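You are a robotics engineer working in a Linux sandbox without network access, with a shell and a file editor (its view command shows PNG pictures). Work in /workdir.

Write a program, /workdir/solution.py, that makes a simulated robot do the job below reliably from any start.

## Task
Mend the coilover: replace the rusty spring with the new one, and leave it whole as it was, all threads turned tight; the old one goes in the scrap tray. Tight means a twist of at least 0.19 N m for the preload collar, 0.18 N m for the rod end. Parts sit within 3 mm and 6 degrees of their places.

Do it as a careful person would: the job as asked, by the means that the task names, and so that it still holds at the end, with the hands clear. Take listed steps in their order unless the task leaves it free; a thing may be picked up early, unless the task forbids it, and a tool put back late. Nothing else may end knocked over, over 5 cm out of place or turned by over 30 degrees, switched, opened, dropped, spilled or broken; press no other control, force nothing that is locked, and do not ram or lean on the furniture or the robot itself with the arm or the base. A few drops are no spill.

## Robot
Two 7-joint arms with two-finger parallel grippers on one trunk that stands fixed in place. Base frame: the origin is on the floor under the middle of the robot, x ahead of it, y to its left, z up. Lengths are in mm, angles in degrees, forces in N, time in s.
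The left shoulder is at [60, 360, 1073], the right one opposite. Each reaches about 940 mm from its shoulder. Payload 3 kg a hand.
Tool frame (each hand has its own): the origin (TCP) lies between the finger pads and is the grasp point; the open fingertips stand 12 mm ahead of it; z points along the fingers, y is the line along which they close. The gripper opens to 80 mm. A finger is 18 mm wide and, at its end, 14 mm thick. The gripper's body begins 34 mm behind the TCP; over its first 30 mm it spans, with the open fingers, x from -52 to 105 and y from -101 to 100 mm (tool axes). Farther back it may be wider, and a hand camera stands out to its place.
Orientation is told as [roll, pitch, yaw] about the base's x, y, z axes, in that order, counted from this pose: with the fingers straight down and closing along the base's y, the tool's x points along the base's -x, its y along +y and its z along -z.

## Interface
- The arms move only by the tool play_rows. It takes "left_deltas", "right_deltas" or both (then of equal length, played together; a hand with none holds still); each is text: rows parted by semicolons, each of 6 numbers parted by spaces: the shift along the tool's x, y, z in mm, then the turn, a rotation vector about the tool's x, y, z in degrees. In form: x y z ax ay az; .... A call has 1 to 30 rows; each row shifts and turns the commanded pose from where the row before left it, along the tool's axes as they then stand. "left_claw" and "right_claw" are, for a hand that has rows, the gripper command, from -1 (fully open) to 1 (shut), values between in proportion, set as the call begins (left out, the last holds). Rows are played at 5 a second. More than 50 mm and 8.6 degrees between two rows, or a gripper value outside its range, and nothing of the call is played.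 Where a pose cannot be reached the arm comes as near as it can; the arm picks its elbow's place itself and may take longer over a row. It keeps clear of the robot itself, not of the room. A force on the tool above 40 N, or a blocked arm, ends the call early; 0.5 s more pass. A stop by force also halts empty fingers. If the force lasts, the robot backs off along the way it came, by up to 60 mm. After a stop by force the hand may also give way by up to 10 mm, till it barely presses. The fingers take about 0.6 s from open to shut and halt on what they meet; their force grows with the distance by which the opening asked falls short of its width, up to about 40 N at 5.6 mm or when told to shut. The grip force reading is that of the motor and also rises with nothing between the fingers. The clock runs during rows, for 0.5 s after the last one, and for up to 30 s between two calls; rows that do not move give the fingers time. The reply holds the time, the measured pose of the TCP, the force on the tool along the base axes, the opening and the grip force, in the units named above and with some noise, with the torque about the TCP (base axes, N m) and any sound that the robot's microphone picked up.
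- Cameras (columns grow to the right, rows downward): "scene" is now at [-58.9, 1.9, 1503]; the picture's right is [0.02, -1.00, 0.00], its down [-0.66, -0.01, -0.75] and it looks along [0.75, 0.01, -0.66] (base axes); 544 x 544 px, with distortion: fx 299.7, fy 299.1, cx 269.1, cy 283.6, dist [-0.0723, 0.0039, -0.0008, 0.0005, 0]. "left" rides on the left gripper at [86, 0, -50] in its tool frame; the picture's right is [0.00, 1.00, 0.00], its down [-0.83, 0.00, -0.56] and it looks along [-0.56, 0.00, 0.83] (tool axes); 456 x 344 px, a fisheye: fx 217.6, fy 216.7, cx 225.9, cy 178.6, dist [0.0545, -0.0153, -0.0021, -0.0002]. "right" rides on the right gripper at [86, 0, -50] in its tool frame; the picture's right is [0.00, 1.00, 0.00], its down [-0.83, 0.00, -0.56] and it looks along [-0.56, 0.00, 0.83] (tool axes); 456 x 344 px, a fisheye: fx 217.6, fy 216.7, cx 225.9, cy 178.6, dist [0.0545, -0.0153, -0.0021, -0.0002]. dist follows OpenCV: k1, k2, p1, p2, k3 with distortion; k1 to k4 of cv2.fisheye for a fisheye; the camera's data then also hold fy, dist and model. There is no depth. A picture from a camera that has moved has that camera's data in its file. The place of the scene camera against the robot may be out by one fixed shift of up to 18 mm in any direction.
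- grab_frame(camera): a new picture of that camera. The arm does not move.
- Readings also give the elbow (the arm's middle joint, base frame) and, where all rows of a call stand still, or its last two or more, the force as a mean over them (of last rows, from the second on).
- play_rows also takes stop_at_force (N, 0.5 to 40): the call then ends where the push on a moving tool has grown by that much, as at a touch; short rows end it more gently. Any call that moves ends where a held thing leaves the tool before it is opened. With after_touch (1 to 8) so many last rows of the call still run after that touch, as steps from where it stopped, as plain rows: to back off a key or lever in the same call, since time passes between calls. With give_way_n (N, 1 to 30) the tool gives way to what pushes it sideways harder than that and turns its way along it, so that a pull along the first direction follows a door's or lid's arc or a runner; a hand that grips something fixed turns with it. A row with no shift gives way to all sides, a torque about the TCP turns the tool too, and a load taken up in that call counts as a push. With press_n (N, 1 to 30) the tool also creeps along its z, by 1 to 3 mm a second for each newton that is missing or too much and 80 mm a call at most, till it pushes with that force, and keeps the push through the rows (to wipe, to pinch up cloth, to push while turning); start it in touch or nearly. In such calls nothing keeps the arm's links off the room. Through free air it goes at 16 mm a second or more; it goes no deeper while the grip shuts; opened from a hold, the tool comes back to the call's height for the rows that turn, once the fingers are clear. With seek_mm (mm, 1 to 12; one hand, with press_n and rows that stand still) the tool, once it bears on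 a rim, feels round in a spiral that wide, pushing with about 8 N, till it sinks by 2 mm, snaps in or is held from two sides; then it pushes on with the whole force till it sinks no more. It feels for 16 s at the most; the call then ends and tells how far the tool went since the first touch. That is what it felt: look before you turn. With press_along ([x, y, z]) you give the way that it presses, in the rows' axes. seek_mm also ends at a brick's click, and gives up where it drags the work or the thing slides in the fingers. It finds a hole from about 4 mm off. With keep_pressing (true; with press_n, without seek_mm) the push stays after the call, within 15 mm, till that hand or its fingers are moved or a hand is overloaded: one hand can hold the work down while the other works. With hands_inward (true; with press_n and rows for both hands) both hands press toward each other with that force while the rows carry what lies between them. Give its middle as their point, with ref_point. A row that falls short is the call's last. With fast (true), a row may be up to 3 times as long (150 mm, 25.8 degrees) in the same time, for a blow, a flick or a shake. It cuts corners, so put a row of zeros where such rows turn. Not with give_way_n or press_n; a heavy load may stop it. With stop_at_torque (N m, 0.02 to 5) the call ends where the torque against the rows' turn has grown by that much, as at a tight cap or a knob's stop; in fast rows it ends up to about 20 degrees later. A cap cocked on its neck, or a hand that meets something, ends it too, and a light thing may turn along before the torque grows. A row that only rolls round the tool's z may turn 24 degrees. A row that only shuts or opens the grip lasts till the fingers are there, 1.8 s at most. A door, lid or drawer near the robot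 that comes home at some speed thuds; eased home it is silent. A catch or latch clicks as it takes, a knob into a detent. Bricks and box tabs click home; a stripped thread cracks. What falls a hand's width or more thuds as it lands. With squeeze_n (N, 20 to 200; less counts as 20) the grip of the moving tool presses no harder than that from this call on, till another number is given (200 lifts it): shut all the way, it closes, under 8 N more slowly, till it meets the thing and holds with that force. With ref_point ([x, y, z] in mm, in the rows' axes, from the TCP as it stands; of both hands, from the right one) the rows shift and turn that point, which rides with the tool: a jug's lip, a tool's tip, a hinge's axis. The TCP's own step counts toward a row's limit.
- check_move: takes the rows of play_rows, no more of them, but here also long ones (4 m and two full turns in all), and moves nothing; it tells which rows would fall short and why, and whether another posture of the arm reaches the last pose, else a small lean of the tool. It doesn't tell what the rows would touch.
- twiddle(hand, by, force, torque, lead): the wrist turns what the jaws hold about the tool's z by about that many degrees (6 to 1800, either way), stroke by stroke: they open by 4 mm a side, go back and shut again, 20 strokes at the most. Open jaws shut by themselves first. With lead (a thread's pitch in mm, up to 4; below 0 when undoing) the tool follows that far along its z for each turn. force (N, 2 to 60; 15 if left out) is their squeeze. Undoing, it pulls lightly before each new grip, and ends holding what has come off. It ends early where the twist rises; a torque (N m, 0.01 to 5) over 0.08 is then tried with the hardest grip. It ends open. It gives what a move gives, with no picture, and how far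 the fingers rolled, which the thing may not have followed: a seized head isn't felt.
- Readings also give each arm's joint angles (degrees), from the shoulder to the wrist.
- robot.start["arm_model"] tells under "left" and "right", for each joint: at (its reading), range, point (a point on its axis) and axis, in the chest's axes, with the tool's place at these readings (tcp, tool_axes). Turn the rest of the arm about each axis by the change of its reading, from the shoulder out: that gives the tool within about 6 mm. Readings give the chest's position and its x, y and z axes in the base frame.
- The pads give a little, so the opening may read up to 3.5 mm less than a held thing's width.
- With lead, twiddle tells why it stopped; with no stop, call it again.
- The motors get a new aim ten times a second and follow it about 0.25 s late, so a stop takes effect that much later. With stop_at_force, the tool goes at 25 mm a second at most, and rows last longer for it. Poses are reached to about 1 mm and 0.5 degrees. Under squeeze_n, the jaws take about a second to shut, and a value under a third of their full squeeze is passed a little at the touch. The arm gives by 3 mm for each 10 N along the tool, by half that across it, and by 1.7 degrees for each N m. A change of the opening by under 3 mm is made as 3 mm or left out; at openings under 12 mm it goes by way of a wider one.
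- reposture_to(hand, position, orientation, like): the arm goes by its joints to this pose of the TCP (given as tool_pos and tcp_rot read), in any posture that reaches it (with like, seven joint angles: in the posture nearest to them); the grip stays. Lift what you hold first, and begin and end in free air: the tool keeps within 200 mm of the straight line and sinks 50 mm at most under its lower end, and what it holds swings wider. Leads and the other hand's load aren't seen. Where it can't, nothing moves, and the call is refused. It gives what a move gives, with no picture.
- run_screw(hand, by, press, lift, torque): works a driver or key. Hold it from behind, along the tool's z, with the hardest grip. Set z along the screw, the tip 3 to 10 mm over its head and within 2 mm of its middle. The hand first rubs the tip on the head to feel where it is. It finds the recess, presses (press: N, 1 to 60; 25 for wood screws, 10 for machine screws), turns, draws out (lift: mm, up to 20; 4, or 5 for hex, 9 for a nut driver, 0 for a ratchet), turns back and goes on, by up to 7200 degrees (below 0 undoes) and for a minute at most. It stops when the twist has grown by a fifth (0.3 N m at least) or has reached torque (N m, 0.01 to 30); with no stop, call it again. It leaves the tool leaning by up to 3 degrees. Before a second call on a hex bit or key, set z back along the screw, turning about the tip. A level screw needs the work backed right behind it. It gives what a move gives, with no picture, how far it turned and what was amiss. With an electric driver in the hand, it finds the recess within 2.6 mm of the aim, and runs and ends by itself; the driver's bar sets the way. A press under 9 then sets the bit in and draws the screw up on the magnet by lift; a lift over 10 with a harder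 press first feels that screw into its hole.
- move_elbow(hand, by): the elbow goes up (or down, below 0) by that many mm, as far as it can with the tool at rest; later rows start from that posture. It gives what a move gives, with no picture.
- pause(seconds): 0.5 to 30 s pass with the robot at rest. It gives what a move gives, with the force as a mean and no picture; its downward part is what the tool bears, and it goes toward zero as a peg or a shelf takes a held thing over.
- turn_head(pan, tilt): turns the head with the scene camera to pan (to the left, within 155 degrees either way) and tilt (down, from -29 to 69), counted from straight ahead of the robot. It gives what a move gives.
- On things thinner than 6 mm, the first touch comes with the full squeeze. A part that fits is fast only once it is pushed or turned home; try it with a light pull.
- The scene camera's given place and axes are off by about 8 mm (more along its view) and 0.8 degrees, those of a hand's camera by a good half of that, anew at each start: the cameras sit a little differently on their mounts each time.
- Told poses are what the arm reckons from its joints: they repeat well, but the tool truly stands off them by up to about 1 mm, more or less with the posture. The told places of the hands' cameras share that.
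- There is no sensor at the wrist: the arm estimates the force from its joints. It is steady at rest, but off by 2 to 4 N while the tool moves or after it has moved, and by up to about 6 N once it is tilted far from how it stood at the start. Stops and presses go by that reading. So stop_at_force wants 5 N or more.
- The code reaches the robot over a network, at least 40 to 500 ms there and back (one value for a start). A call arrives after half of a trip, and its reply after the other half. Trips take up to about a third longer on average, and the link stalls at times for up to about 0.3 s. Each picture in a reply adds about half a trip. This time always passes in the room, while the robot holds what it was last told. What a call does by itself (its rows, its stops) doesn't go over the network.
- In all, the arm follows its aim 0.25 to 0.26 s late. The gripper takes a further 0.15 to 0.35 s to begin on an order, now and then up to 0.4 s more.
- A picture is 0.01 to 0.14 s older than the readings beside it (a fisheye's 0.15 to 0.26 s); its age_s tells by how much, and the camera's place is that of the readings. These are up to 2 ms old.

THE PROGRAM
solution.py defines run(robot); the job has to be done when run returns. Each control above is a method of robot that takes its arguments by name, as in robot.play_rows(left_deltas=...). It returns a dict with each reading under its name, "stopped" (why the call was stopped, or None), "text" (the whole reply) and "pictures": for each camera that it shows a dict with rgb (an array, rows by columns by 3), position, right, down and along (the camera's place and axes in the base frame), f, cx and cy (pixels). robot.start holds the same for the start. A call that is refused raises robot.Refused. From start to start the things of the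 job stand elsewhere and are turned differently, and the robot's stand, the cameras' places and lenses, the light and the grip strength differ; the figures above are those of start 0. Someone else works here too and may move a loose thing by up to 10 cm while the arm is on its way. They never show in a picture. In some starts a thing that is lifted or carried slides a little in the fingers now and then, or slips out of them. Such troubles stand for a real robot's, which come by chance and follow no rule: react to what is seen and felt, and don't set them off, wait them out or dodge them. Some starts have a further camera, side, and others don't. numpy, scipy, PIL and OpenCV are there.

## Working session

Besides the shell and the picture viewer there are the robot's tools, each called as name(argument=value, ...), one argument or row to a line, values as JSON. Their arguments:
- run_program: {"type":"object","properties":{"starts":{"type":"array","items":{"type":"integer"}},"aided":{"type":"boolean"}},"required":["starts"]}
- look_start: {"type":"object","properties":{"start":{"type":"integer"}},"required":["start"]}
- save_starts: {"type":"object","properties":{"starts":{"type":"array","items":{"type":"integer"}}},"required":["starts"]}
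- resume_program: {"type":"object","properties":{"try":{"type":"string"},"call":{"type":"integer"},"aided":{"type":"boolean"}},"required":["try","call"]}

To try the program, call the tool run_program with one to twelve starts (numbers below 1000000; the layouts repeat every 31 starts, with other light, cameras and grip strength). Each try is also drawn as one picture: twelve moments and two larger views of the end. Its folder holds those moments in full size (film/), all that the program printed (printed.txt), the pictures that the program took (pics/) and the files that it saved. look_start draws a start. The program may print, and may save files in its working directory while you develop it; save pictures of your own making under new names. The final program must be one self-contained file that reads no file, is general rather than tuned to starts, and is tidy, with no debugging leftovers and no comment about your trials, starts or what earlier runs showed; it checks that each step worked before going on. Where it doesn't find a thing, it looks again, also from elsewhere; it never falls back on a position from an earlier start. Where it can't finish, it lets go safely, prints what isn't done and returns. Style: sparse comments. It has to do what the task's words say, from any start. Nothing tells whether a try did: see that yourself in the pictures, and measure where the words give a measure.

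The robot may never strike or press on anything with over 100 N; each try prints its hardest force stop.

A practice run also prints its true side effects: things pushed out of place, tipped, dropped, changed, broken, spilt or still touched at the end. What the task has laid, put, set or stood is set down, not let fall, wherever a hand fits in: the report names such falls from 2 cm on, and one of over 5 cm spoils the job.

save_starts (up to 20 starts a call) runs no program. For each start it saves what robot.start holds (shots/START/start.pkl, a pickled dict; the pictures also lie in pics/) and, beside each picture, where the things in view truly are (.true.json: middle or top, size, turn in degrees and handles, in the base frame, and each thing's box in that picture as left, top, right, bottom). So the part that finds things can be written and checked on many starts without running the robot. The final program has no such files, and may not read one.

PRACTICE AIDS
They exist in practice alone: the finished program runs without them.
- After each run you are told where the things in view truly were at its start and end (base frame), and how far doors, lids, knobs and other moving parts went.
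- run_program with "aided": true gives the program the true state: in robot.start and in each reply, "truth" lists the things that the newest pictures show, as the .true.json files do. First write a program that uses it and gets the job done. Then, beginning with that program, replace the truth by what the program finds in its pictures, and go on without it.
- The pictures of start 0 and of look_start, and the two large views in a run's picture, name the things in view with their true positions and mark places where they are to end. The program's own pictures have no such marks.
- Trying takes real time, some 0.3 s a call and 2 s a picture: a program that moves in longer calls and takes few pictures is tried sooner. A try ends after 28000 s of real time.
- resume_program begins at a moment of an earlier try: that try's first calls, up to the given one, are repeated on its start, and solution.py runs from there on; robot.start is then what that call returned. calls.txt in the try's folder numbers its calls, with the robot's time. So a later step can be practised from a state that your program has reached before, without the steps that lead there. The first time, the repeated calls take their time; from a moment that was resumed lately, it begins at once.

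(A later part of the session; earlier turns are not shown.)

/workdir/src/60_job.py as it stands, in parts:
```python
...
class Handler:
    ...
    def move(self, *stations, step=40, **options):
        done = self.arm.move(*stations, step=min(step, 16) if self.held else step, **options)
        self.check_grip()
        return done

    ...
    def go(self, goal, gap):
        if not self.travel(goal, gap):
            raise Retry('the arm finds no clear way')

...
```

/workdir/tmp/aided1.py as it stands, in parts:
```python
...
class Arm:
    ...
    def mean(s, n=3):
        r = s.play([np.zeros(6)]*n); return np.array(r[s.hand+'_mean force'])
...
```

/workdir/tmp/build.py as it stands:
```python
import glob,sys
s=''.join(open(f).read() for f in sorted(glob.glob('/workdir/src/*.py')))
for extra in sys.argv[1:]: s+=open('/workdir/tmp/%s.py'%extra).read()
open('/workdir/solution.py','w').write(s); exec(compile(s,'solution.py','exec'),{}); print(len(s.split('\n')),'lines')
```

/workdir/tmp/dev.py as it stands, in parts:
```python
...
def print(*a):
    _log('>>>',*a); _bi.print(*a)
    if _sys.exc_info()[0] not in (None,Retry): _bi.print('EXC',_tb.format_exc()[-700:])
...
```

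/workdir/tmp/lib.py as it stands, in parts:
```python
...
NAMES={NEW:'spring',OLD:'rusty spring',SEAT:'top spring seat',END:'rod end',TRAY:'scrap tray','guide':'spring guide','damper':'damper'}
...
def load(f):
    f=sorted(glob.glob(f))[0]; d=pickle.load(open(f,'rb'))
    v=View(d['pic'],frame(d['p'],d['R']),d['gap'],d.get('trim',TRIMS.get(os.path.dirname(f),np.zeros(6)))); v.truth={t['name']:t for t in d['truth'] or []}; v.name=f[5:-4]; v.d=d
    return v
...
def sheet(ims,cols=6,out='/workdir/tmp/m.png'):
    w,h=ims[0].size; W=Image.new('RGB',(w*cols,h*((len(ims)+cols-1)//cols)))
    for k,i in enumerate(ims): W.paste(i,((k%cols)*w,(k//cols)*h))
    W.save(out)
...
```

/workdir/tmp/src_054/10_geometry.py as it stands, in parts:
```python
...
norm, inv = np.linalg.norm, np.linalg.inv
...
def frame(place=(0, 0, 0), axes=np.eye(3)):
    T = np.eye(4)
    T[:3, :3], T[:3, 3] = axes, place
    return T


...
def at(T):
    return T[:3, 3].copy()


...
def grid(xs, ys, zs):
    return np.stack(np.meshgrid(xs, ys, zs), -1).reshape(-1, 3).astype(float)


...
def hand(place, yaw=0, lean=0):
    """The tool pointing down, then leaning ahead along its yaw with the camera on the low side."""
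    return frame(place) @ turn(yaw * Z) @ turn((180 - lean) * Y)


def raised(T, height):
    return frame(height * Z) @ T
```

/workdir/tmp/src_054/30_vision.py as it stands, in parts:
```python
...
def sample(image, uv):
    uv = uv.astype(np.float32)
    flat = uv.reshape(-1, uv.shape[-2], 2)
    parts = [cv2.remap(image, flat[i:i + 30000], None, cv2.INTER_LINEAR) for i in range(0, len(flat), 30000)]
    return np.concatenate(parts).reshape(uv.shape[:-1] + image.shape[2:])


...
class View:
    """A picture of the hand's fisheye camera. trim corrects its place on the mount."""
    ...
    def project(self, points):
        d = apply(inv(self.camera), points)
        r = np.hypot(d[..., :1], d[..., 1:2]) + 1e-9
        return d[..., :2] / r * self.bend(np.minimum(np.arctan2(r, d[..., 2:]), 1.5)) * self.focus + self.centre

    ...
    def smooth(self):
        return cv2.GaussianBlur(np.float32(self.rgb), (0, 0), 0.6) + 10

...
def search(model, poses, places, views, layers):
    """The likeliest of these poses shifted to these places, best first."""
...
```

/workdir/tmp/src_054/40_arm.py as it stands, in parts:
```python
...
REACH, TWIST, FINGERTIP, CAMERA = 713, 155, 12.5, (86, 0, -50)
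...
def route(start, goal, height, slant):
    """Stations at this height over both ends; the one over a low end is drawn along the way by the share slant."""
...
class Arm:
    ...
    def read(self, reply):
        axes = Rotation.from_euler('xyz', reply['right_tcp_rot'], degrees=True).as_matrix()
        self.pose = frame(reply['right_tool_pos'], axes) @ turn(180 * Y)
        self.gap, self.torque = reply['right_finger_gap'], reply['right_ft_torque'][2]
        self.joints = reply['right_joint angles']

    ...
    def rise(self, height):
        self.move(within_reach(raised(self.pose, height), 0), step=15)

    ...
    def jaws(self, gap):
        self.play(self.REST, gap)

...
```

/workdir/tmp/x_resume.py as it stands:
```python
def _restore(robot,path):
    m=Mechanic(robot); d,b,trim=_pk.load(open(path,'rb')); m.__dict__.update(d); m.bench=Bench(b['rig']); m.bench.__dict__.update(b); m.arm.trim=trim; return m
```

```bash
cd /workdir; cat > tmp/calls.py <<'E'
import sys
L=[l.split() for l in open('/workdir/runs/%s/calls.txt'%sys.argv[1])]
t=0;o=[]
for n,tt,_,k in L:
    d=float(tt)-t;t=float(tt)
    o.append({'p':'%.1f'%d,'c':'c','g':'G%s'%n}.get(k[0],k))
print(' '.join(o[int(sys.argv[2]):int(sys.argv[3])]))
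E
python3 tmp/calls.py 059_start24 95 260; python3 - <<'E'
import glob,json
L=[l.split() for l in open('/workdir/runs/059_start24/calls.txt')]
G=[int(l[0]) for l in L if l[3]=='grab_frame']
F=sorted(glob.glob('/workdir/runs/059_start24/pics/*right.json')); print(len(G),len(F),F[0],F[-1])
E
grep -h -B2 "slipped" runs/0[2-5]*/log.txt | grep -v "^--" | awk 'NR%3==1{p=$0} NR%3==0{print p, $0}' | sed -E 's/.*\] +\. (\[[^]]*\]).*Held up: the (.*) slipped.*/\2 \1/' | sort | tr '\n' ';'
```

```text
G96 3.4 G98 1.4 1.7 c 5.3 G103 1.4 3.7 G106 1.7 3.5 1.8 G110 G111 1.6 1.5 G114 1.8 c 2.7 G118 4.0 0.8 1.3 1.7 c 2.4 G125 c 3.1 G128 c 3.6 G131 1.6 G133 c 5.5 G136 1.7 3.7 G139 2.9 2.1 1.8 G143 1.6 1.5 G146 3.8 c 3.1 G150 4.0 G152 G153 c 6.2 G156 2.6 G158 3.4 G160 1.2 1.7 G163 c 3.3 G166 1.4 3.7 G169 1.6 2.1 1.8 G173 1.8 c 2.0 0.9 1.2 1.7 c 1.9 G182 c 3.1 G185 6.5 1.7 c 2.9 G190 c 3.1 G193 6.6 1.5 c 3.1 G198 c 3.0 G201 6.3 1.5 c 3.0 G206 c 3.1 G209 6.9 1.7 c 3.1 G214 c 3.0 G217 c 3.3 G220 c 3.1 G223 6.3 1.7 c 3.0 G228 c 3.1 G231 c 3.3 G234 c 3.1 G237 c 3.5 G240 c 3.1 G243 c 3.3 G246 c 3.1 G249 c 4.3 G252 c 3.1 G255 c 3.6 G258 c 6.3
113 114 /workdir/runs/059_start24/pics/000_right.json /workdir/runs/059_start24/pics/470_right.json
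[ 60   479]      . [626.1, -43.7, 791.5] [-24.7, 41.3, 78.9] F [-0.4, 0.3, 0.0] Tz 0.12 gap 0.0 q [ 62  54 -28  91 -26  58 -29] stops so far: 1, the hardest at 46 N stopped in row 16 (right hand): the held thing left the tool; the commanded pose is now the measured one [ 61   480] >>> the rod end slipped out of the fingers;new spring [649.2, -165.0, 1030.2];new spring [957.5, -379.7, 1024.9];rod end [630.7, -29.5, 1001.9];rod end [630.9, -88.8, 905.3];rod end [631.6, -88.6, 852.3];rod end [656.2, -54.5, 1001.9];rod end [690.3, -299.4, 848.4];rod end [690.4, -399.7, 920.7];rod end [692.2, -300.8, 795.2];rod end [698.9, -36.9, 1001.0];rod end [715.1, -294.6, 789.1];rod end [725.7, -414.4, 873.8];rod end [734.7, -274.5, 859.3];rod end [741.2, -253.3, 780.2];rod end [741.6, -255.2, 821.4];rod end [741.8, -364.8, 883.3];rod end [772.7, -111.1, 999.5];rod end [778.8, -115.9, 1001.3];rod end [783.3, -163.6, 1000.4];rod end [787.1, -201.1, 1000.0];rusty spring [800.3, -126.1, 1002.1];rusty spring [803.9, -185.7, 998.0];rusty spring [804.7, -234.6, 996.2];spring seat [620.1, 50.8, 842.6];spring seat [630.3, -88.5, 788.3];spring seat [631.7, -88.5, 787.1];spring seat [651.0, -159.3, 788.6];spring seat [680.5, -280.2, 880.8];spring seat [700.6, -559.7, 787.7];spring seat [700.7, -310.3, 884.8];spring seat [704.1, -460.8, 824.5];spring seat [716.3, -459.8, 834.4];spring seat [718.8, -544.5, 838.8];spring seat [731.4, -309.5, 847.8];spring seat [743.4, -248.8, 993.8];spring seat [747.5, -346.2, 868.3];spring seat [758.6, -80.8, 993.6];spring seat [764.4, -127.5, 993.9];spring seat [808.4, -136.4, 975.1];
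```

```bash
cd /workdir && cat > tmp/shots.py <<'E'
import glob,json,sys
from PIL import Image,ImageDraw
r=sys.argv[1]; want=[int(a) for a in sys.argv[2:]]
L=[l.split() for l in open('/workdir/runs/%s/calls.txt'%r)]
G=[int(l[0]) for l in L if l[3]=='grab_frame']
F=sorted(glob.glob('/workdir/runs/%s/pics/*right.json'%r))[1:]
M=Image.new('RGB',(342*3,258*((len(want)+2)//3)))
for i,g in enumerate(want):
    f=F[G.index(g)]; j=json.load(open(f)); print(g,[round(v) for v in j['position']],[round(v,2) for v in j['along']])
    im=Image.open(f[:-4]+'png').resize((342,258)); ImageDraw.Draw(im).text((3,3),str(g),fill='yellow'); M.paste(im,(342*(i%3),258*(i//3)))
M.save('/workdir/tmp/m.png')
E
python3 tmp/shots.py 059_start24 152 153 166 173 182 185
```

```text
152 [761, -67, 819] [0.5, 0.86, 0.02]
153 [761, -67, 819] [0.5, 0.86, 0.02]
166 [617, -330, 861] [0.93, 0.03, -0.35]
173 [615, -327, 821] [0.94, 0.02, -0.35]
182 [582, -301, 1036] [0.67, 0.08, -0.74]
185 [706, -439, 1036] [0.15, 0.65, -0.74]
```

View /workdir/tmp/m.png

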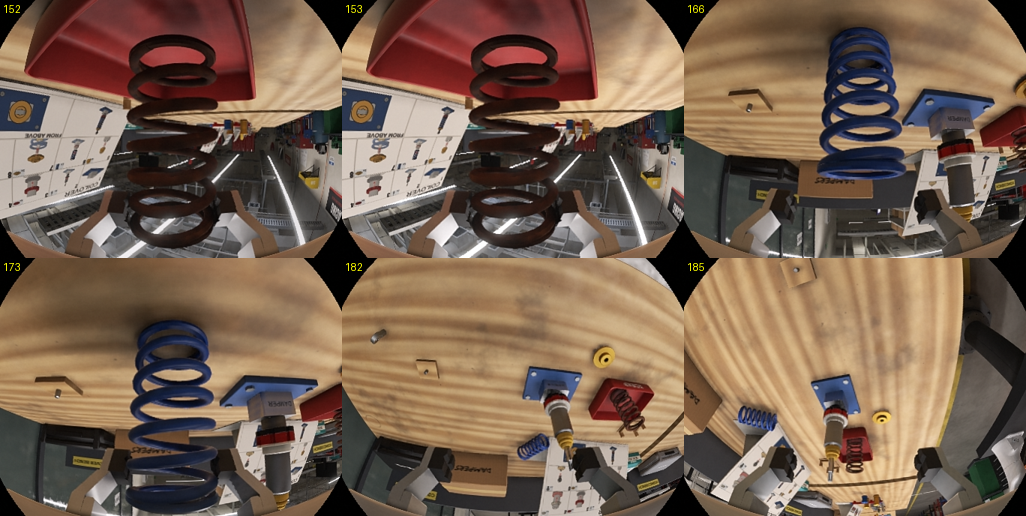

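```bash
cd /workdir; cat > tmp/land.py <<'E'
exec(open('/workdir/tmp/lib.py').read())
import re
for f in sorted(glob.glob('runs/%s/log.txt'%sys.argv[1])):
    L=open(f).read().split('\n')
    for i,l in enumerate(L):
        m=re.search('Held up: the (.*) slipped',l)
        if m and re.search(sys.argv[2],m.group(1)):
            name=m.group(1); j=max(k for k in range(i) if 'left the tool' in L[k] or k==i-3)
            j=j if 'left the tool' in L[j] else i-1
            p,r=[np.array(eval(x)) for x in re.findall(r'\[[-0-9., ]+\]',L[j][12:])[:2]]
            z=-Rotation.from_euler('xyz',r,degrees=True).as_matrix()[:,2]
            looks=[re.search(r'look (\S+)',x).group(1) for x in L[i:i+12] if ' look ' in x][:2]
            t=[[x for x in pickle.load(open(f[:-7]+k+'.pkl','rb'))['truth'] if x['name']==NAMES[name]] for k in looks]
            t=[x[0] for x in t if x]
            print(f[5:-8],name,np.rint(p),'lean',np.round(z[:2],1),'moved',[np.rint((x['centre']-p)[:2]).tolist() for x in t][-1:],'tilt',t and round(t[-1]['tilt']))
E
python3 tmp/land.py '0[2-5]*' . | cut -c1-130
```

```text
027_start10 spring seat [620.  51. 843.] lean [0. 0.] moved [] tilt []
027_start10 rod end [632. -89. 852.] lean [-0.  0.] moved [[-1.0, 1.0]] tilt 0
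028_start12 rod end [ 656.  -54. 1002.] lean [-0. -0.] moved [[-87.0, -18.0]] tilt 96
028_start12 spring seat [ 743. -249.  994.] lean [0. 0.] moved [[23.0, 3.0]] tilt 180
028_start13 spring seat [759. -81. 994.] lean [0. 0.] moved [[29.0, -32.0]] tilt 14
028_start14 spring seat [ 764. -128.  994.] lean [ 0. -0.] moved [[24.0, -36.0]] tilt 15
028_start6 rusty spring [ 804. -186.  998.] lean [0.4 0.7] moved [[5.0, 5.0]] tilt 0
028_start7 rod end [ 690. -400.  921.] lean [-0. -0.] moved [[26.0, -10.0]] tilt 78
028_start7 rod end [ 726. -414.  874.] lean [-0.5  0.2] moved [[11.0, 43.0]] tilt 96
028_start7 rod end [ 742. -365.  883.] lean [ 0. -0.] moved [[-9.0, -0.0]] tilt 96
028_start8 rod end [631. -89. 905.] lean [ 0. -0.] moved [[16.0, 12.0]] tilt 78
028_start9 rod end [ 773. -111. 1000.] lean [-0.  0.] moved [[-103.0, 42.0]] tilt 78
028_start9 spring seat [ 731. -310.  848.] lean [0. 0.] moved [[7.0, 46.0]] tilt 0
028_start9 rusty spring [ 800. -126. 1002.] lean [ 0.7 -0.4] moved [[9.0, -4.0]] tilt 0
034_start1 rod end [ 779. -116. 1001.] lean [ 0. -0.] moved [[-1.0, 79.0]] tilt 96
034_start4 spring seat [ 651. -159.  789.] lean [0. 0.] moved [[-18.0, -26.0]] tilt 0
037_start33 spring seat [ 701. -310.  885.] lean [-0.  0.] moved [[-14.0, 23.0]] tilt 0
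037_start33 new spring [ 649. -165. 1030.] lean [0.6 0.1] moved [[-64.0, -21.0]] tilt 90
037_start33 rod end [ 699.  -37. 1001.] lean [-0.  0.] moved [[49.0, 39.0]] tilt 159
037_start41 spring seat [ 680. -280.  881.] lean [-0.  0.] moved [[-10.0, -37.0]] tilt 0
037_start46 spring seat [632. -88. 787.] lean [0. 0.] moved [[-2.0, 12.0]] tilt 0
038_start36 rod end [ 783. -164. 1000.] lean [-0.  0.] moved [[-33.0, -13.0]] tilt 83
038_start36 rod end [ 741. -253.  780.] lean [-0.1  0.6] moved [[-0.0, 6.0]] tilt 96
038_start36 rod end [ 742. -255.  821.] lean [-0.1  0.6] moved [[-9.0, 2.0]] tilt 96
038_start36 rod end [ 690. -299.  848.] lean [-0. -0.] moved [[-6.0, 35.0]] tilt 96
041_start67 rod end [ 692. -301.  795.] lean [-0.  0.] moved [[-2.0, 1.0]] tilt 0
042_start77 new spring [ 958. -380. 1025.] lean [0.7 0.4] moved [[96.0, 3.0]] tilt 90
043_start102 rod end [ 631.  -30. 1002.] lean [-0.  0.] moved [[-719.0, -472.0]] tilt 96
043_start108 rusty spring [ 805. -235.  996.] lean [0.4 0.7] moved [[3.0, 6.0]] tilt 0
043_start108 spring seat [630. -88. 788.] lean [0. 0.] moved [[-3.0, 2.0]] tilt 0
044_start102 rod end [ 735. -274.  859.] lean [-0.  0.] moved [[-14.0, -20.0]] tilt 96
044_start102 rod end [ 715. -295.  789.] lean [ 0.4 -0.4] moved [[26.0, -18.0]] tilt 96
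044_start33 spring seat [ 704. -461.  824.] lean [-0.  0.] moved [[-5.0, -39.0]] tilt 0
044_start77 spring seat [ 719. -544.  839.] lean [ 0. -0.] moved [[1.0, -2.0]] tilt 0
044_start96 rod end [ 787. -201. 1000.] lean [-0. -0.] moved [[-39.0, 24.0]] tilt 112
044_start96 spring seat [ 716. -460.  834.] lean [0. 0.] moved [[8.0, 31.0]] tilt 0
044_start96 spring seat [ 748. -346.  868.] lean [ 0. -0.] moved [[-132.0, 1.0]] tilt 180
044_start96 spring seat [ 808. -136.  975.] lean [-0.  1.] moved [[-0.0, 6.0]] tilt 180
047_start130 spring seat [ 701. -560.  788.] lean [-0.  0.] moved [[4.0, -0.0]] tilt 0
```

```bash
cd /workdir && cat > solution.py <<'E'
def run(robot):
    s=robot.start; print(s['time'],s['right_tool_pos'],s['right_tcp_rot'],s['right_finger_gap'],s['text'][-170:].replace('\n',' '))
    for k in range(12):
        r=robot.grab_frame(camera='right')
        print([(r.get('time'),[round(v) for v in t['centre']],round(t['tilt']),round(t['yaw'])) for t in r['truth'] if t['name']=='spring'],end='')
E
```

```text
(no output)
```

resume_program(
  try="059_start24",
  call=176,
  aided=true,
)

```text
start 24: the program ran to its end; ended at 302 s after 12 calls; force stops 0; side effects: none; picture: runs/060_start24/film.png
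truly, at the start (base frame, mm): damper middle [808.0, -180.0, 850.0], turned -90.0 degrees; spring guide middle [808.0, -180.0, 822.0], turned -89.0 degrees; bump stop middle [808.0, -180.0, 893.0], turned -90.0 degrees; spring middle [715.0, -323.0, 793.0], turned -75.0 degrees; top spring seat middle [808.0, -180.0, 929.0], turned -90.0 degrees; preload collar middle [808.0, -180.0, 810.0], turned -90.0 degrees; rod end middle [808.0, -180.0, 960.0], turned -90.0 degrees; rusty spring middle [808.0, -180.0, 872.0], turned -90.0 degrees; scrap top [822.0, 35.0, 744.0], turned -90.0 degrees
truly, at the end (base frame, mm): damper middle [808.0, -181.0, 850.0], turned -90.0 degrees; spring guide middle [807.0, -181.0, 822.0], turned -89.0 degrees; bump stop middle [807.0, -181.0, 894.0], turned -90.0 degrees; spring middle [1058.0, -172.0, 766.0], turned -119.0 degrees; top spring seat middle [710.0, -84.0, 749.0], turned -60.0 degrees; preload collar middle [808.0, -181.0, 810.0], turned -90.0 degrees; rod end middle [699.0, -570.0, 761.0], turned -45.0 degrees; rusty spring middle [811.0, 21.0, 797.0], turned -165.0 degrees; scrap top [822.0, 35.0, 744.0], turned -90.0 degrees; peg board middle [793.0, -470.0, 749.0], turned -90.0 degrees; scrap tray middle [822.0, 35.0, 760.0], turned -90.0 degrees
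299.1 [742.2, -280.8, 941.7] [0.1, -34.6, 6.5] 0.0 0, 0.0], [0.0, 0.0, 1.0]] head pan, tilt: [-7.6, 38.1] heard: thud stopped in row 7 (right hand): the held thing left the tool; the commanded pose is now the measured one
[(None, [1015, -231, 768], 90, 54)][(None, [1044, -191, 767], 90, 53)][(None, [1058, -171, 767], 90, -119)][(None, [1058, -172, 766], 90, -119)][(None, [1058, -172, 766], 90, -119)][(None, [1058, -172, 766], 90, -119)][(None, [1058, -172, 766], 90, -119)][(None, [1058, -172, 766], 90, -119)][(None, [1058, -172, 766], 90, -119)][(None, [1058, -172, 766], 90, -119)][(None, [1058, -172, 766], 90, -119)][(None, [1058, -172, 766], 90, -119)]
```

```bash
cd /workdir && cat > tmp/x_lab.py <<'E'

LEAN,HEIGHT,YAW=0,98,6
def _run(robot):
    m=_restore(robot,'/workdir/runs/047_start130/state_156.pk'); m.bench.where={}
    T=frame([715,-323,739.5]); P=hand(at(T)+HEIGHT*Z,YAW,LEAN); a=m.arm
    m.go(raised(P,40),80); a.move(P,step=10); a.jaws(0); a.move(raised(P,25),step=10)
    G=hand([808,-180,958+HEIGHT],YAW,LEAN)
    a.move(*route(a.pose,G,930+HEIGHT,0.5),G,step=16); print(at(a.pose),a.gap)
    a.rise(60); robot.pause(seconds=3)
E
python3 tmp/build.py dev x_resume x_lab
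```

```text
1562 lines
```

resume_program(
  try="059_start24",
  call=163,
)

```text
start 24: the program ran to its end; ended at 296 s after 8 calls; force stops 0; side effects: none; picture: runs/061_start24/film.png
truly, at the start (base frame, mm): damper middle [808.0, -180.0, 850.0], turned -90.0 degrees; spring guide middle [808.0, -180.0, 822.0], turned -89.0 degrees; bump stop middle [808.0, -180.0, 893.0], turned -90.0 degrees; spring middle [715.0, -323.0, 793.0], turned -75.0 degrees; top spring seat middle [808.0, -180.0, 929.0], turned -90.0 degrees; preload collar middle [808.0, -180.0, 810.0], turned -90.0 degrees; rod end middle [808.0, -180.0, 960.0], turned -90.0 degrees; rusty spring middle [808.0, -180.0, 872.0], turned -90.0 degrees; scrap top [822.0, 35.0, 744.0], turned -90.0 degrees
truly, at the end (base frame, mm): damper middle [808.0, -181.0, 850.0], turned -90.0 degrees; spring guide middle [807.0, -181.0, 822.0], turned -89.0 degrees; bump stop middle [807.0, -181.0, 894.0], turned -90.0 degrees; spring middle [679.0, -223.0, 767.0], turned -149.0 degrees; top spring seat middle [710.0, -84.0, 749.0], turned -60.0 degrees; preload collar middle [808.0, -181.0, 810.0], turned -90.0 degrees; rod end middle [699.0, -570.0, 761.0], turned -45.0 degrees; rusty spring middle [811.0, 21.0, 797.0], turned -165.0 degrees; scrap top [822.0, 35.0, 744.0], turned -90.0 degrees; peg board middle [793.0, -470.0, 749.0], turned -90.0 degrees; scrap tray middle [822.0, 35.0, 760.0], turned -90.0 degrees
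[ 740.5 -284.5  950.6] 42.2
```

```bash
cd /workdir && sed -i 's/^LEAN,HEIGHT,YAW=.*/import glob as _gl; LEAN,HEIGHT,YAW=[(35,93,15),(0,98,20),(35,93,-3),(0,98,-8),(35,93,25),(0,98,35)][len(_gl.glob("\/workdir\/runs\/06[2-9]_*\/film.png"))%6]/; s/print(at(a.pose),a.gap)/print(LEAN,YAW,at(a.pose),a.gap)/' tmp/x_lab.py && python3 tmp/build.py dev x_resume x_lab
```

```text
1562 lines
```

resume_program(
  try="059_start24",
  call=163,
)

```text
start 24: the program ran to its end; ended at 299 s after 8 calls; force stops 0; side effects: co spring is still touched; picture: runs/062_start24/film.png
truly, at the start (base frame, mm): damper middle [808.0, -180.0, 850.0], turned -90.0 degrees; spring guide middle [808.0, -180.0, 822.0], turned -89.0 degrees; bump stop middle [808.0, -180.0, 893.0], turned -90.0 degrees; spring middle [715.0, -323.0, 793.0], turned -75.0 degrees; top spring seat middle [808.0, -180.0, 929.0], turned -90.0 degrees; preload collar middle [808.0, -180.0, 810.0], turned -90.0 degrees; rod end middle [808.0, -180.0, 960.0], turned -90.0 degrees; rusty spring middle [808.0, -180.0, 872.0], turned -90.0 degrees; scrap top [822.0, 35.0, 744.0], turned -90.0 degrees
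truly, at the end (base frame, mm): damper middle [808.0, -181.0, 850.0], turned -90.0 degrees; spring guide middle [807.0, -181.0, 822.0], turned -89.0 degrees; bump stop middle [807.0, -181.0, 894.0], turned -90.0 degrees; spring middle [809.0, -181.0, 1072.0], turned -75.0 degrees; top spring seat middle [710.0, -84.0, 749.0], turned -60.0 degrees; preload collar middle [808.0, -181.0, 810.0], turned -90.0 degrees; rod end middle [699.0, -570.0, 761.0], turned -45.0 degrees; rusty spring middle [811.0, 21.0, 797.0], turned -165.0 degrees; scrap top [822.0, 35.0, 744.0], turned -90.0 degrees; scrap tray middle [822.0, 35.0, 760.0], turned -90.0 degrees
35 15 [ 809.2 -181.4 1050.9] 52.9
```

resume_program(
  try="059_start24",
  call=163,
)

```text
start 24: the program ran to its end; ended at 299 s after 8 calls; force stops 0; side effects: co spring is still touched; picture: runs/063_start24/film.png
truly, at the start (base frame, mm): damper middle [808.0, -180.0, 850.0], turned -90.0 degrees; spring guide middle [808.0, -180.0, 822.0], turned -89.0 degrees; bump stop middle [808.0, -180.0, 893.0], turned -90.0 degrees; spring middle [715.0, -323.0, 793.0], turned -75.0 degrees; top spring seat middle [808.0, -180.0, 929.0], turned -90.0 degrees; preload collar middle [808.0, -180.0, 810.0], turned -90.0 degrees; rod end middle [808.0, -180.0, 960.0], turned -90.0 degrees; rusty spring middle [808.0, -180.0, 872.0], turned -90.0 degrees; scrap top [822.0, 35.0, 744.0], turned -90.0 degrees
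truly, at the end (base frame, mm): damper middle [808.0, -181.0, 850.0], turned -90.0 degrees; spring guide middle [807.0, -181.0, 822.0], turned -89.0 degrees; bump stop middle [807.0, -181.0, 894.0], turned -90.0 degrees; spring middle [794.0, -183.0, 1073.0], turned -78.0 degrees; top spring seat middle [710.0, -84.0, 749.0], turned -60.0 degrees; preload collar middle [808.0, -181.0, 810.0], turned -90.0 degrees; rod end middle [699.0, -570.0, 761.0], turned -45.0 degrees; rusty spring middle [811.0, 21.0, 797.0], turned -165.0 degrees; scrap top [822.0, 35.0, 744.0], turned -90.0 degrees; scrap tray middle [822.0, 35.0, 760.0], turned -90.0 degrees
0 20 [ 809.4 -180.2 1055.9] 52.2
```

resume_program(
  try="059_start24",
  call=163,
)

```text
start 24: the program ran to its end; ended at 298 s after 8 calls; force stops 0; side effects: co spring is still touched; picture: runs/064_start24/film.png
truly, at the start (base frame, mm): damper middle [808.0, -180.0, 850.0], turned -90.0 degrees; spring guide middle [808.0, -180.0, 822.0], turned -89.0 degrees; bump stop middle [808.0, -180.0, 893.0], turned -90.0 degrees; spring middle [715.0, -323.0, 793.0], turned -75.0 degrees; top spring seat middle [808.0, -180.0, 929.0], turned -90.0 degrees; preload collar middle [808.0, -180.0, 810.0], turned -90.0 degrees; rod end middle [808.0, -180.0, 960.0], turned -90.0 degrees; rusty spring middle [808.0, -180.0, 872.0], turned -90.0 degrees; scrap top [822.0, 35.0, 744.0], turned -90.0 degrees
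truly, at the end (base frame, mm): damper middle [808.0, -180.0, 850.0], turned -90.0 degrees; spring guide middle [807.0, -180.0, 823.0], turned -89.0 degrees; bump stop middle [808.0, -181.0, 894.0], turned -89.0 degrees; spring middle [809.0, -180.0, 1069.0], turned -77.0 degrees; top spring seat middle [710.0, -84.0, 749.0], turned -60.0 degrees; preload collar middle [808.0, -180.0, 810.0], turned -90.0 degrees; rod end middle [699.0, -570.0, 761.0], turned -45.0 degrees; rusty spring middle [811.0, 21.0, 797.0], turned -165.0 degrees; scrap top [822.0, 35.0, 744.0], turned -90.0 degrees; scrap tray middle [822.0, 35.0, 760.0], turned -90.0 degrees
35 -3 [ 808.4 -180.4 1050.9] 51.3
```

```bash
cd /workdir && python3 tmp/build.py && cmp solution.py runs/059_start25/solution.py && echo same
```

```text
1464 lines
same
```

run_program(
  starts=[26,27,28,29,30],
)

```text
start 26: the program ran to its end; ended at 579 s after 374 calls; force stops 0; side effects: none; picture: runs/065_start26/film.png
truly, at the start (base frame, mm): damper middle [808.0, -130.0, 850.0], turned -90.0 degrees; spring guide middle [808.0, -130.0, 822.0], turned -89.0 degrees; bump stop middle [808.0, -130.0, 893.0], turned -90.0 degrees; spring middle [687.0, -137.0, 793.0], turned 109.0 degrees; top spring seat middle [808.0, -130.0, 929.0], turned -90.0 degrees; preload collar middle [808.0, -130.0, 810.0], turned -90.0 degrees; rod end middle [808.0, -130.0, 960.0], turned -90.0 degrees; rusty spring middle [808.0, -130.0, 872.0], turned -90.0 degrees; scrap top [822.0, 85.0, 744.0], turned -90.0 degrees
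truly, at the end (base frame, mm): damper middle [808.0, -130.0, 850.0], turned -93.0 degrees; spring guide middle [809.0, -130.0, 822.0], turned -93.0 degrees; bump stop middle [808.0, -130.0, 894.0], turned -93.0 degrees; spring middle [808.0, -130.0, 872.0], turned 110.0 degrees; top spring seat middle [808.0, -130.0, 929.0], turned -82.0 degrees; preload collar middle [808.0, -130.0, 810.0], turned -93.0 degrees; rod end middle [808.0, -130.0, 960.0], turned -92.0 degrees; rusty spring middle [807.0, 68.0, 797.0], turned -80.0 degrees; scrap top [822.0, 85.0, 744.0], turned -90.0 degrees
Held up: the spring seat slipped out of the fingers.
Held up: the rod end slipped out of the fingers.
The coilover is mended.

start 27: the program ran to its end; ended at 599 s after 310 calls; force stops 0; side effects: none; picture: runs/065_start27/film.png
truly, at the start (base frame, mm): damper middle [808.0, -130.0, 850.0], turned -90.0 degrees; spring guide middle [808.0, -130.0, 822.0], turned -89.0 degrees; bump stop middle [808.0, -130.0, 893.0], turned -90.0 degrees; spring middle [649.0, -158.0, 793.0], turned -118.0 degrees; top spring seat middle [808.0, -130.0, 929.0], turned -90.0 degrees; preload collar middle [808.0, -130.0, 810.0], turned -90.0 degrees; rod end middle [808.0, -130.0, 960.0], turned -90.0 degrees; rusty spring middle [808.0, -130.0, 872.0], turned -90.0 degrees; scrap top [822.0, 85.0, 744.0], turned -90.0 degrees
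truly, at the end (base frame, mm): damper middle [808.0, -131.0, 850.0], turned -93.0 degrees; spring guide middle [807.0, -131.0, 822.0], turned -96.0 degrees; bump stop middle [808.0, -130.0, 894.0], turned -92.0 degrees; spring middle [808.0, -131.0, 872.0], turned -122.0 degrees; top spring seat middle [808.0, -131.0, 929.0], turned -40.0 degrees; preload collar middle [808.0, -131.0, 810.0], turned -93.0 degrees; rod end middle [808.0, -131.0, 960.0], turned -94.0 degrees; rusty spring middle [813.0, 62.0, 797.0], turned -76.0 degrees; scrap top [822.0, 85.0, 744.0], turned -90.0 degrees
The coilover is mended.

start 28: the program ran to its end; ended at 504 s after 309 calls; force stops 0; side effects: none; picture: runs/065_start28/film.png
truly, at the start (base frame, mm): damper middle [808.0, -230.0, 850.0], turned -90.0 degrees; spring guide middle [808.0, -230.0, 822.0], turned -89.0 degrees; bump stop middle [808.0, -230.0, 893.0], turned -90.0 degrees; spring middle [683.0, -309.0, 793.0], turned 3.0 degrees; top spring seat middle [808.0, -230.0, 929.0], turned -90.0 degrees; preload collar middle [808.0, -230.0, 810.0], turned -90.0 degrees; rod end middle [808.0, -230.0, 960.0], turned -90.0 degrees; rusty spring middle [808.0, -230.0, 872.0], turned -90.0 degrees; scrap top [822.0, -15.0, 744.0], turned -90.0 degrees
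truly, at the end (base frame, mm): damper middle [808.0, -230.0, 850.0], turned -93.0 degrees; bump stop middle [808.0, -230.0, 894.0], turned -93.0 degrees; spring middle [808.0, -230.0, 872.0], turned 4.0 degrees; top spring seat middle [808.0, -230.0, 929.0], turned -122.0 degrees; preload collar middle [808.0, -230.0, 810.0], turned -93.0 degrees; rod end middle [808.0, -230.0, 960.0], turned -92.0 degrees; rusty spring middle [807.0, -29.0, 797.0], turned -89.0 degrees; scrap top [822.0, -15.0, 744.0], turned -90.0 degrees
The coilover is mended.

start 29: the program ran to its end; ended at 665 s after 217 calls; force stops 0; side effects: none; picture: runs/065_start29/film.png
truly, at the start (base frame, mm): damper middle [808.0, -180.0, 850.0], turned -90.0 degrees; spring guide middle [808.0, -180.0, 822.0], turned -89.0 degrees; bump stop middle [808.0, -180.0, 893.0], turned -90.0 degrees; spring middle [710.0, -296.0, 793.0], turned -120.0 degrees; top spring seat middle [808.0, -180.0, 929.0], turned -90.0 degrees; preload collar middle [808.0, -180.0, 810.0], turned -90.0 degrees; rod end middle [808.0, -180.0, 960.0], turned -90.0 degrees; rusty spring middle [808.0, -180.0, 872.0], turned -90.0 degrees; scrap top [822.0, 35.0, 744.0], turned -90.0 degrees
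truly, at the end (base frame, mm): damper middle [808.0, -180.0, 850.0], turned -90.0 degrees; spring guide middle [808.0, -180.0, 822.0], turned -89.0 degrees; bump stop middle [808.0, -180.0, 893.0], turned -90.0 degrees; spring middle [710.0, -296.0, 793.0], turned -120.0 degrees; top spring seat middle [808.0, -180.0, 929.0], turned -90.0 degrees; preload collar middle [808.0, -180.0, 810.0], turned -90.0 degrees; rod end middle [808.0, -180.0, 960.0], turned -90.0 degrees; rusty spring middle [808.0, -180.0, 872.0], turned -90.0 degrees; scrap top [822.0, 35.0, 744.0], turned -90.0 degrees; peg board middle [793.0, -470.0, 749.0], turned -90.0 degrees
Held up: the coilover is nowhere to be seen.
Held up: the coilover is nowhere to be seen.
Held up: the coilover is nowhere to be seen.
Held up: the coilover is nowhere to be seen.
Held up: the coilover is nowhere to be seen.
Held up: the coilover is nowhere to be seen.
Held up: the coilover is nowhere to be seen.
Held up: the coilover is nowhere to be seen.
Held up: the coilover is nowhere to be seen.
Held up: the coilover is nowhere to be seen.
Held up: the coilover is nowhere to be seen.
Held up: the coilover is nowhere to be seen.
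Not done: find the coilover, the new spring and the tray; take off the rod end; take off the spring seat; put the rusty spring in the tray; fit the new spring; refit the spring seat; refit and tighten the rod end; see that the rusty spring is still in the tray.

start 30: the program ran to its end; ended at 510 s after 312 calls; force stops 0; side effects: none; picture: runs/065_start30/film.png
truly, at the start (base frame, mm): damper middle [808.0, -130.0, 850.0], turned -90.0 degrees; spring guide middle [808.0, -130.0, 822.0], turned -89.0 degrees; bump stop middle [808.0, -130.0, 893.0], turned -90.0 degrees; spring middle [803.0, -274.0, 793.0], turned 111.0 degrees; top spring seat middle [808.0, -130.0, 929.0], turned -90.0 degrees; preload collar middle [808.0, -130.0, 810.0], turned -90.0 degrees; rod end middle [808.0, -130.0, 960.0], turned -90.0 degrees; rusty spring middle [808.0, -130.0, 872.0], turned -90.0 degrees; scrap top [822.0, 85.0, 744.0], turned -90.0 degrees
truly, at the end (base frame, mm): damper middle [808.0, -130.0, 850.0], turned -93.0 degrees; spring guide middle [808.0, -130.0, 822.0], turned -91.0 degrees; bump stop middle [808.0, -130.0, 894.0], turned -93.0 degrees; spring middle [808.0, -130.0, 872.0], turned 116.0 degrees; top spring seat middle [808.0, -130.0, 929.0], turned -78.0 degrees; preload collar middle [808.0, -130.0, 810.0], turned -93.0 degrees; rod end middle [808.0, -130.0, 960.0], turned -92.0 degrees; rusty spring middle [813.0, 64.0, 797.0], turned -70.0 degrees; scrap top [822.0, 85.0, 744.0], turned -90.0 degrees
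The coilover is mended.
```

```bash
cd /workdir; python3 tmp/shots.py 065_start29 4 7 10 13 16 19; cat tmp/lib.py
```

```text
4 [615, -515, 1137] [0.21, 0.78, -0.58]
7 [556, -265, 1170] [0.55, 0.1, -0.83]
10 [586, 20, 1138] [0.46, -0.66, -0.59]
13 [547, -560, 1152] [0.7, 0.0, -0.71]
16 [568, 0, 1154] [0.54, 0.45, -0.72]
19 [544, -318, 1120] [0.89, 0.16, -0.44]
import glob,pickle,sys,os,time
for _f in sorted(glob.glob('/workdir/src/*.py')): exec(compile(open(_f).read(),_f,'exec'))
from PIL import Image,ImageDraw
np.set_printoptions(precision=2,suppress=True,linewidth=200)
NAMES={NEW:'spring',OLD:'rusty spring',SEAT:'top spring seat',END:'rod end',TRAY:'scrap tray','guide':'spring guide','damper':'damper'}
TRIMS=pickle.load(open('/workdir/tmp/trims.pkl','rb')) if os.path.exists('/workdir/tmp/trims.pkl') else {}
def load(f):
    f=sorted(glob.glob(f))[0]; d=pickle.load(open(f,'rb'))
    v=View(d['pic'],frame(d['p'],d['R']),d['gap'],d.get('trim',TRIMS.get(os.path.dirname(f),np.zeros(6)))); v.truth={t['name']:t for t in d['truth'] or []}; v.name=f[5:-4]; v.d=d
    return v
def true(v,name):
    t=v.truth.get(NAMES[name])
    return t and (np.array(t['centre']),t['yaw'],t['tilt'])
def overlay(v,model,T,size=310,text='',count=None):
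    P,_=outline(model,T,at(v.camera),count or 100+len(model.shells[0])); uv=v.project(P)
    c=(uv.max(0)+uv.min(0))/2; h=max((uv.max(0)-uv.min(0)).max()/2*1.15,12)+4; s=size/2/h
    M=np.array([[-s,0,size/2+s*c[0]],[0,-s,size/2+s*c[1]]])
    im=cv2.warpAffine(np.asarray(v.picture['rgb']),M,(size,size),flags=cv2.INTER_CUBIC)
    ok=sample(v.clear,uv)>.99
    for q,o in zip(uv@M[:,:2].T+M[:,2],ok): cv2.circle(im,(int(round(q[0])),int(round(q[1]))),1,(0,255,0) if o else (255,0,255),-1)
    i=Image.fromarray(im); ImageDraw.Draw(i).text((3,3),v.name+'\n'+text,fill=(0,255,255)); return i
def sheet(ims,cols=6,out='/workdir/tmp/m.png'):
    w,h=ims[0].size; W=Image.new('RGB',(w*cols,h*((len(ims)+cols-1)//cols)))
    for k,i in enumerate(ims): W.paste(i,((k%cols)*w,(k//cols)*h))
    W.save(out)
def crop(v,c,mm=34,size=300):
    w=unit(c-at(v.camera)); r=unit(np.cross(w,Z)); dn=np.cross(w,r)
    u,vv=np.meshgrid(np.linspace(-mm,mm,size),np.linspace(-mm,mm,size))
    m=v.project(c+u[...,None]*r+vv[...,None]*dn).astype(np.float32)
    i=Image.fromarray(cv2.remap(v.rgb,m[...,0],m[...,1],cv2.INTER_CUBIC)); ImageDraw.Draw(i).text((3,3),v.name,fill=(0,255,255)); return i
```

View /workdir/tmp/m.png

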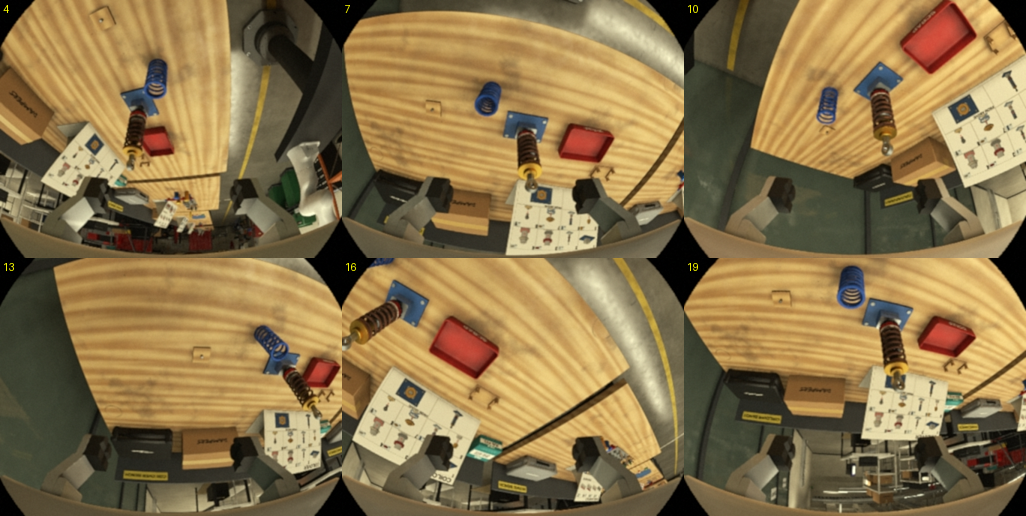

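```bash
cd /workdir; cat >> tmp/lib.py <<'E'
def loadpic(f,gap=80):
    j=json.load(open(f[:-3]+'json')); j['rgb']=np.array(Image.open(f).convert('RGB'))
    C=frame(j['position'],Rotation.from_matrix(np.c_[j['right'],j['down'],j['along']]).as_matrix())
    M=frame(CAMERA,Rotation.from_matrix(np.c_[[0,1,0],[-.83,0,-.56],[-.56,0,.83]]).as_matrix())
    v=View(j,C@inv(M),gap,np.zeros(6)); v.name=f[5:-10]; return v
import json
E
cat > tmp/wb.py <<'E'
exec(open('/workdir/tmp/lib.py').read())
seen={}
for d in sorted(glob.glob('runs/0[2-9]*_start*')):
    F=sorted(glob.glob(d+'/pics/*right.png')); s=int(d.split('start')[1])
    if s in seen or len(F)<8 or not open(d+'/calls.txt').readline().startswith('1 '): continue
    v=loadpic(F[2])
    if norm(at(v.tool)-[640,-250,1120])>20: continue
    w=np.median(sample(v.smooth,v.project(grid(range(620,1000,10),range(-560,100,10),[740]))),0)
    h=np.median(v.smooth[330:342,170:280].reshape(-1,3),0)
    seen[s]=np.r_[-np.diff(np.log(w)),w.mean(),-np.diff(np.log(h)),h.mean()]
A=np.array(list(seen.values())); K=np.array(list(seen)); print(len(A)); print('median',np.median(A,0),'sd',A.std(0)); print('min',A.min(0),K[A.argmin(0)]); print('max',A.max(0),K[A.argmax(0)]); print(29,seen[29]); print('diff sd',(A[:,:2]-A[:,3:5]).std(0)); print(np.sort(A[:,1])); print(np.sort(A[:,0]))
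E
python3 tmp/wb.py
```

```text
83
median [  0.21   0.31 147.42   0.06   0.08  96.53] sd [ 0.03  0.04 14.08  0.04  0.05 38.31]
min [  0.11   0.24 109.09  -0.04   0.    64.22] [96  7 95 96  7 31]
max [  0.3    0.5  186.67   0.18   0.34 220.39] [ 94  29 102  64  29  16]
29 [  0.24   0.5  147.38   0.13   0.34 109.67]
diff sd [0.03 0.03]
[0.24 0.24 0.25 0.26 0.26 0.26 0.26 0.27 0.27 0.27 0.27 0.27 0.28 0.28 0.28 0.28 0.28 0.28 0.28 0.28 0.29 0.29 0.29 0.29 0.29 0.29 0.29 0.29 0.29 0.3  0.3  0.3  0.3  0.3  0.3  0.3  0.3  0.3  0.31
 0.31 0.31 0.31 0.31 0.31 0.31 0.31 0.32 0.32 0.32 0.32 0.32 0.32 0.32 0.32 0.32 0.32 0.32 0.32 0.32 0.32 0.33 0.33 0.33 0.33 0.33 0.33 0.34 0.34 0.34 0.34 0.34 0.34 0.34 0.34 0.35 0.35 0.35 0.35
 0.35 0.36 0.36 0.36 0.5 ]
[0.11 0.15 0.16 0.16 0.16 0.17 0.17 0.18 0.18 0.18 0.18 0.18 0.18 0.19 0.19 0.19 0.19 0.19 0.19 0.19 0.19 0.19 0.19 0.19 0.2  0.2  0.2  0.2  0.2  0.2  0.2  0.2  0.2  0.21 0.21 0.21 0.21 0.21 0.21
 0.21 0.21 0.21 0.21 0.22 0.22 0.22 0.22 0.22 0.22 0.22 0.23 0.23 0.23 0.23 0.23 0.23 0.23 0.23 0.23 0.23 0.23 0.23 0.23 0.23 0.23 0.24 0.24 0.24 0.24 0.24 0.24 0.24 0.24 0.25 0.25 0.25 0.25 0.25
 0.26 0.26 0.28 0.29 0.3 ]
```

save_starts(
  starts=[29,60,91,122,5001,5002,5003,5004,5005,5006,5007,5008,5009,5010,5011,5012,5013,5014,5015,5016],
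)

```text
shots/29: start.pkl, pics/000_scene.true.json, pics/000_right.true.json, pics/000_left.true.json
shots/60: start.pkl, pics/000_scene.true.json, pics/000_right.true.json, pics/000_left.true.json
shots/91: start.pkl, pics/000_scene.true.json, pics/000_right.true.json, pics/000_left.true.json
shots/122: start.pkl, pics/000_scene.true.json, pics/000_right.true.json, pics/000_left.true.json
shots/5001: start.pkl, pics/000_scene.true.json, pics/000_right.true.json, pics/000_left.true.json
shots/5002: start.pkl, pics/000_scene.true.json, pics/000_right.true.json, pics/000_left.true.json
shots/5003: start.pkl, pics/000_scene.true.json, pics/000_right.true.json, pics/000_left.true.json
shots/5004: start.pkl, pics/000_scene.true.json, pics/000_right.true.json, pics/000_left.true.json
shots/5005: start.pkl, pics/000_scene.true.json, pics/000_right.true.json, pics/000_left.true.json
shots/5006: start.pkl, pics/000_scene.true.json, pics/000_right.true.json, pics/000_left.true.json
shots/5007: start.pkl, pics/000_scene.true.json, pics/000_right.true.json, pics/000_left.true.json
shots/5008: start.pkl, pics/000_scene.true.json, pics/000_right.true.json, pics/000_left.true.json
shots/5009: start.pkl, pics/000_scene.true.json, pics/000_right.true.json, pics/000_left.true.json
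shots/5010: start.pkl, pics/000_scene.true.json, pics/000_right.true.json, pics/000_left.true.json
shots/5011: start.pkl, pics/000_scene.true.json, pics/000_right.true.json, pics/000_left.true.json
shots/5012: start.pkl, pics/000_scene.true.json, pics/000_right.true.json, pics/000_left.true.json
shots/5013: start.pkl, pics/000_scene.true.json, pics/000_right.true.json, pics/000_left.true.json
shots/5014: start.pkl, pics/000_scene.true.json, pics/000_right.true.json, pics/000_left.true.json
shots/5015: start.pkl, pics/000_scene.true.json, pics/000_right.true.json, pics/000_left.true.json
shots/5016: start.pkl, pics/000_scene.true.json, pics/000_right.true.json, pics/000_left.true.json
```

```bash
cd /workdir && cat > tmp/wb2.py <<'E'
exec(open('/workdir/tmp/lib.py').read())
ims=[]
for s in sys.argv[1:]:
    for c in ('right','left'):
        i=Image.open('shots/%s/pics/000_%s.png'%(s,c)).resize((130,98)); ImageDraw.Draw(i).text((2,2),s+c[0],fill='cyan'); ims.append(i)
sheet(ims,8)
E
python3 tmp/wb2.py 29 60 91 122 $(seq 5001 5016)
```

```text
(no output)
```

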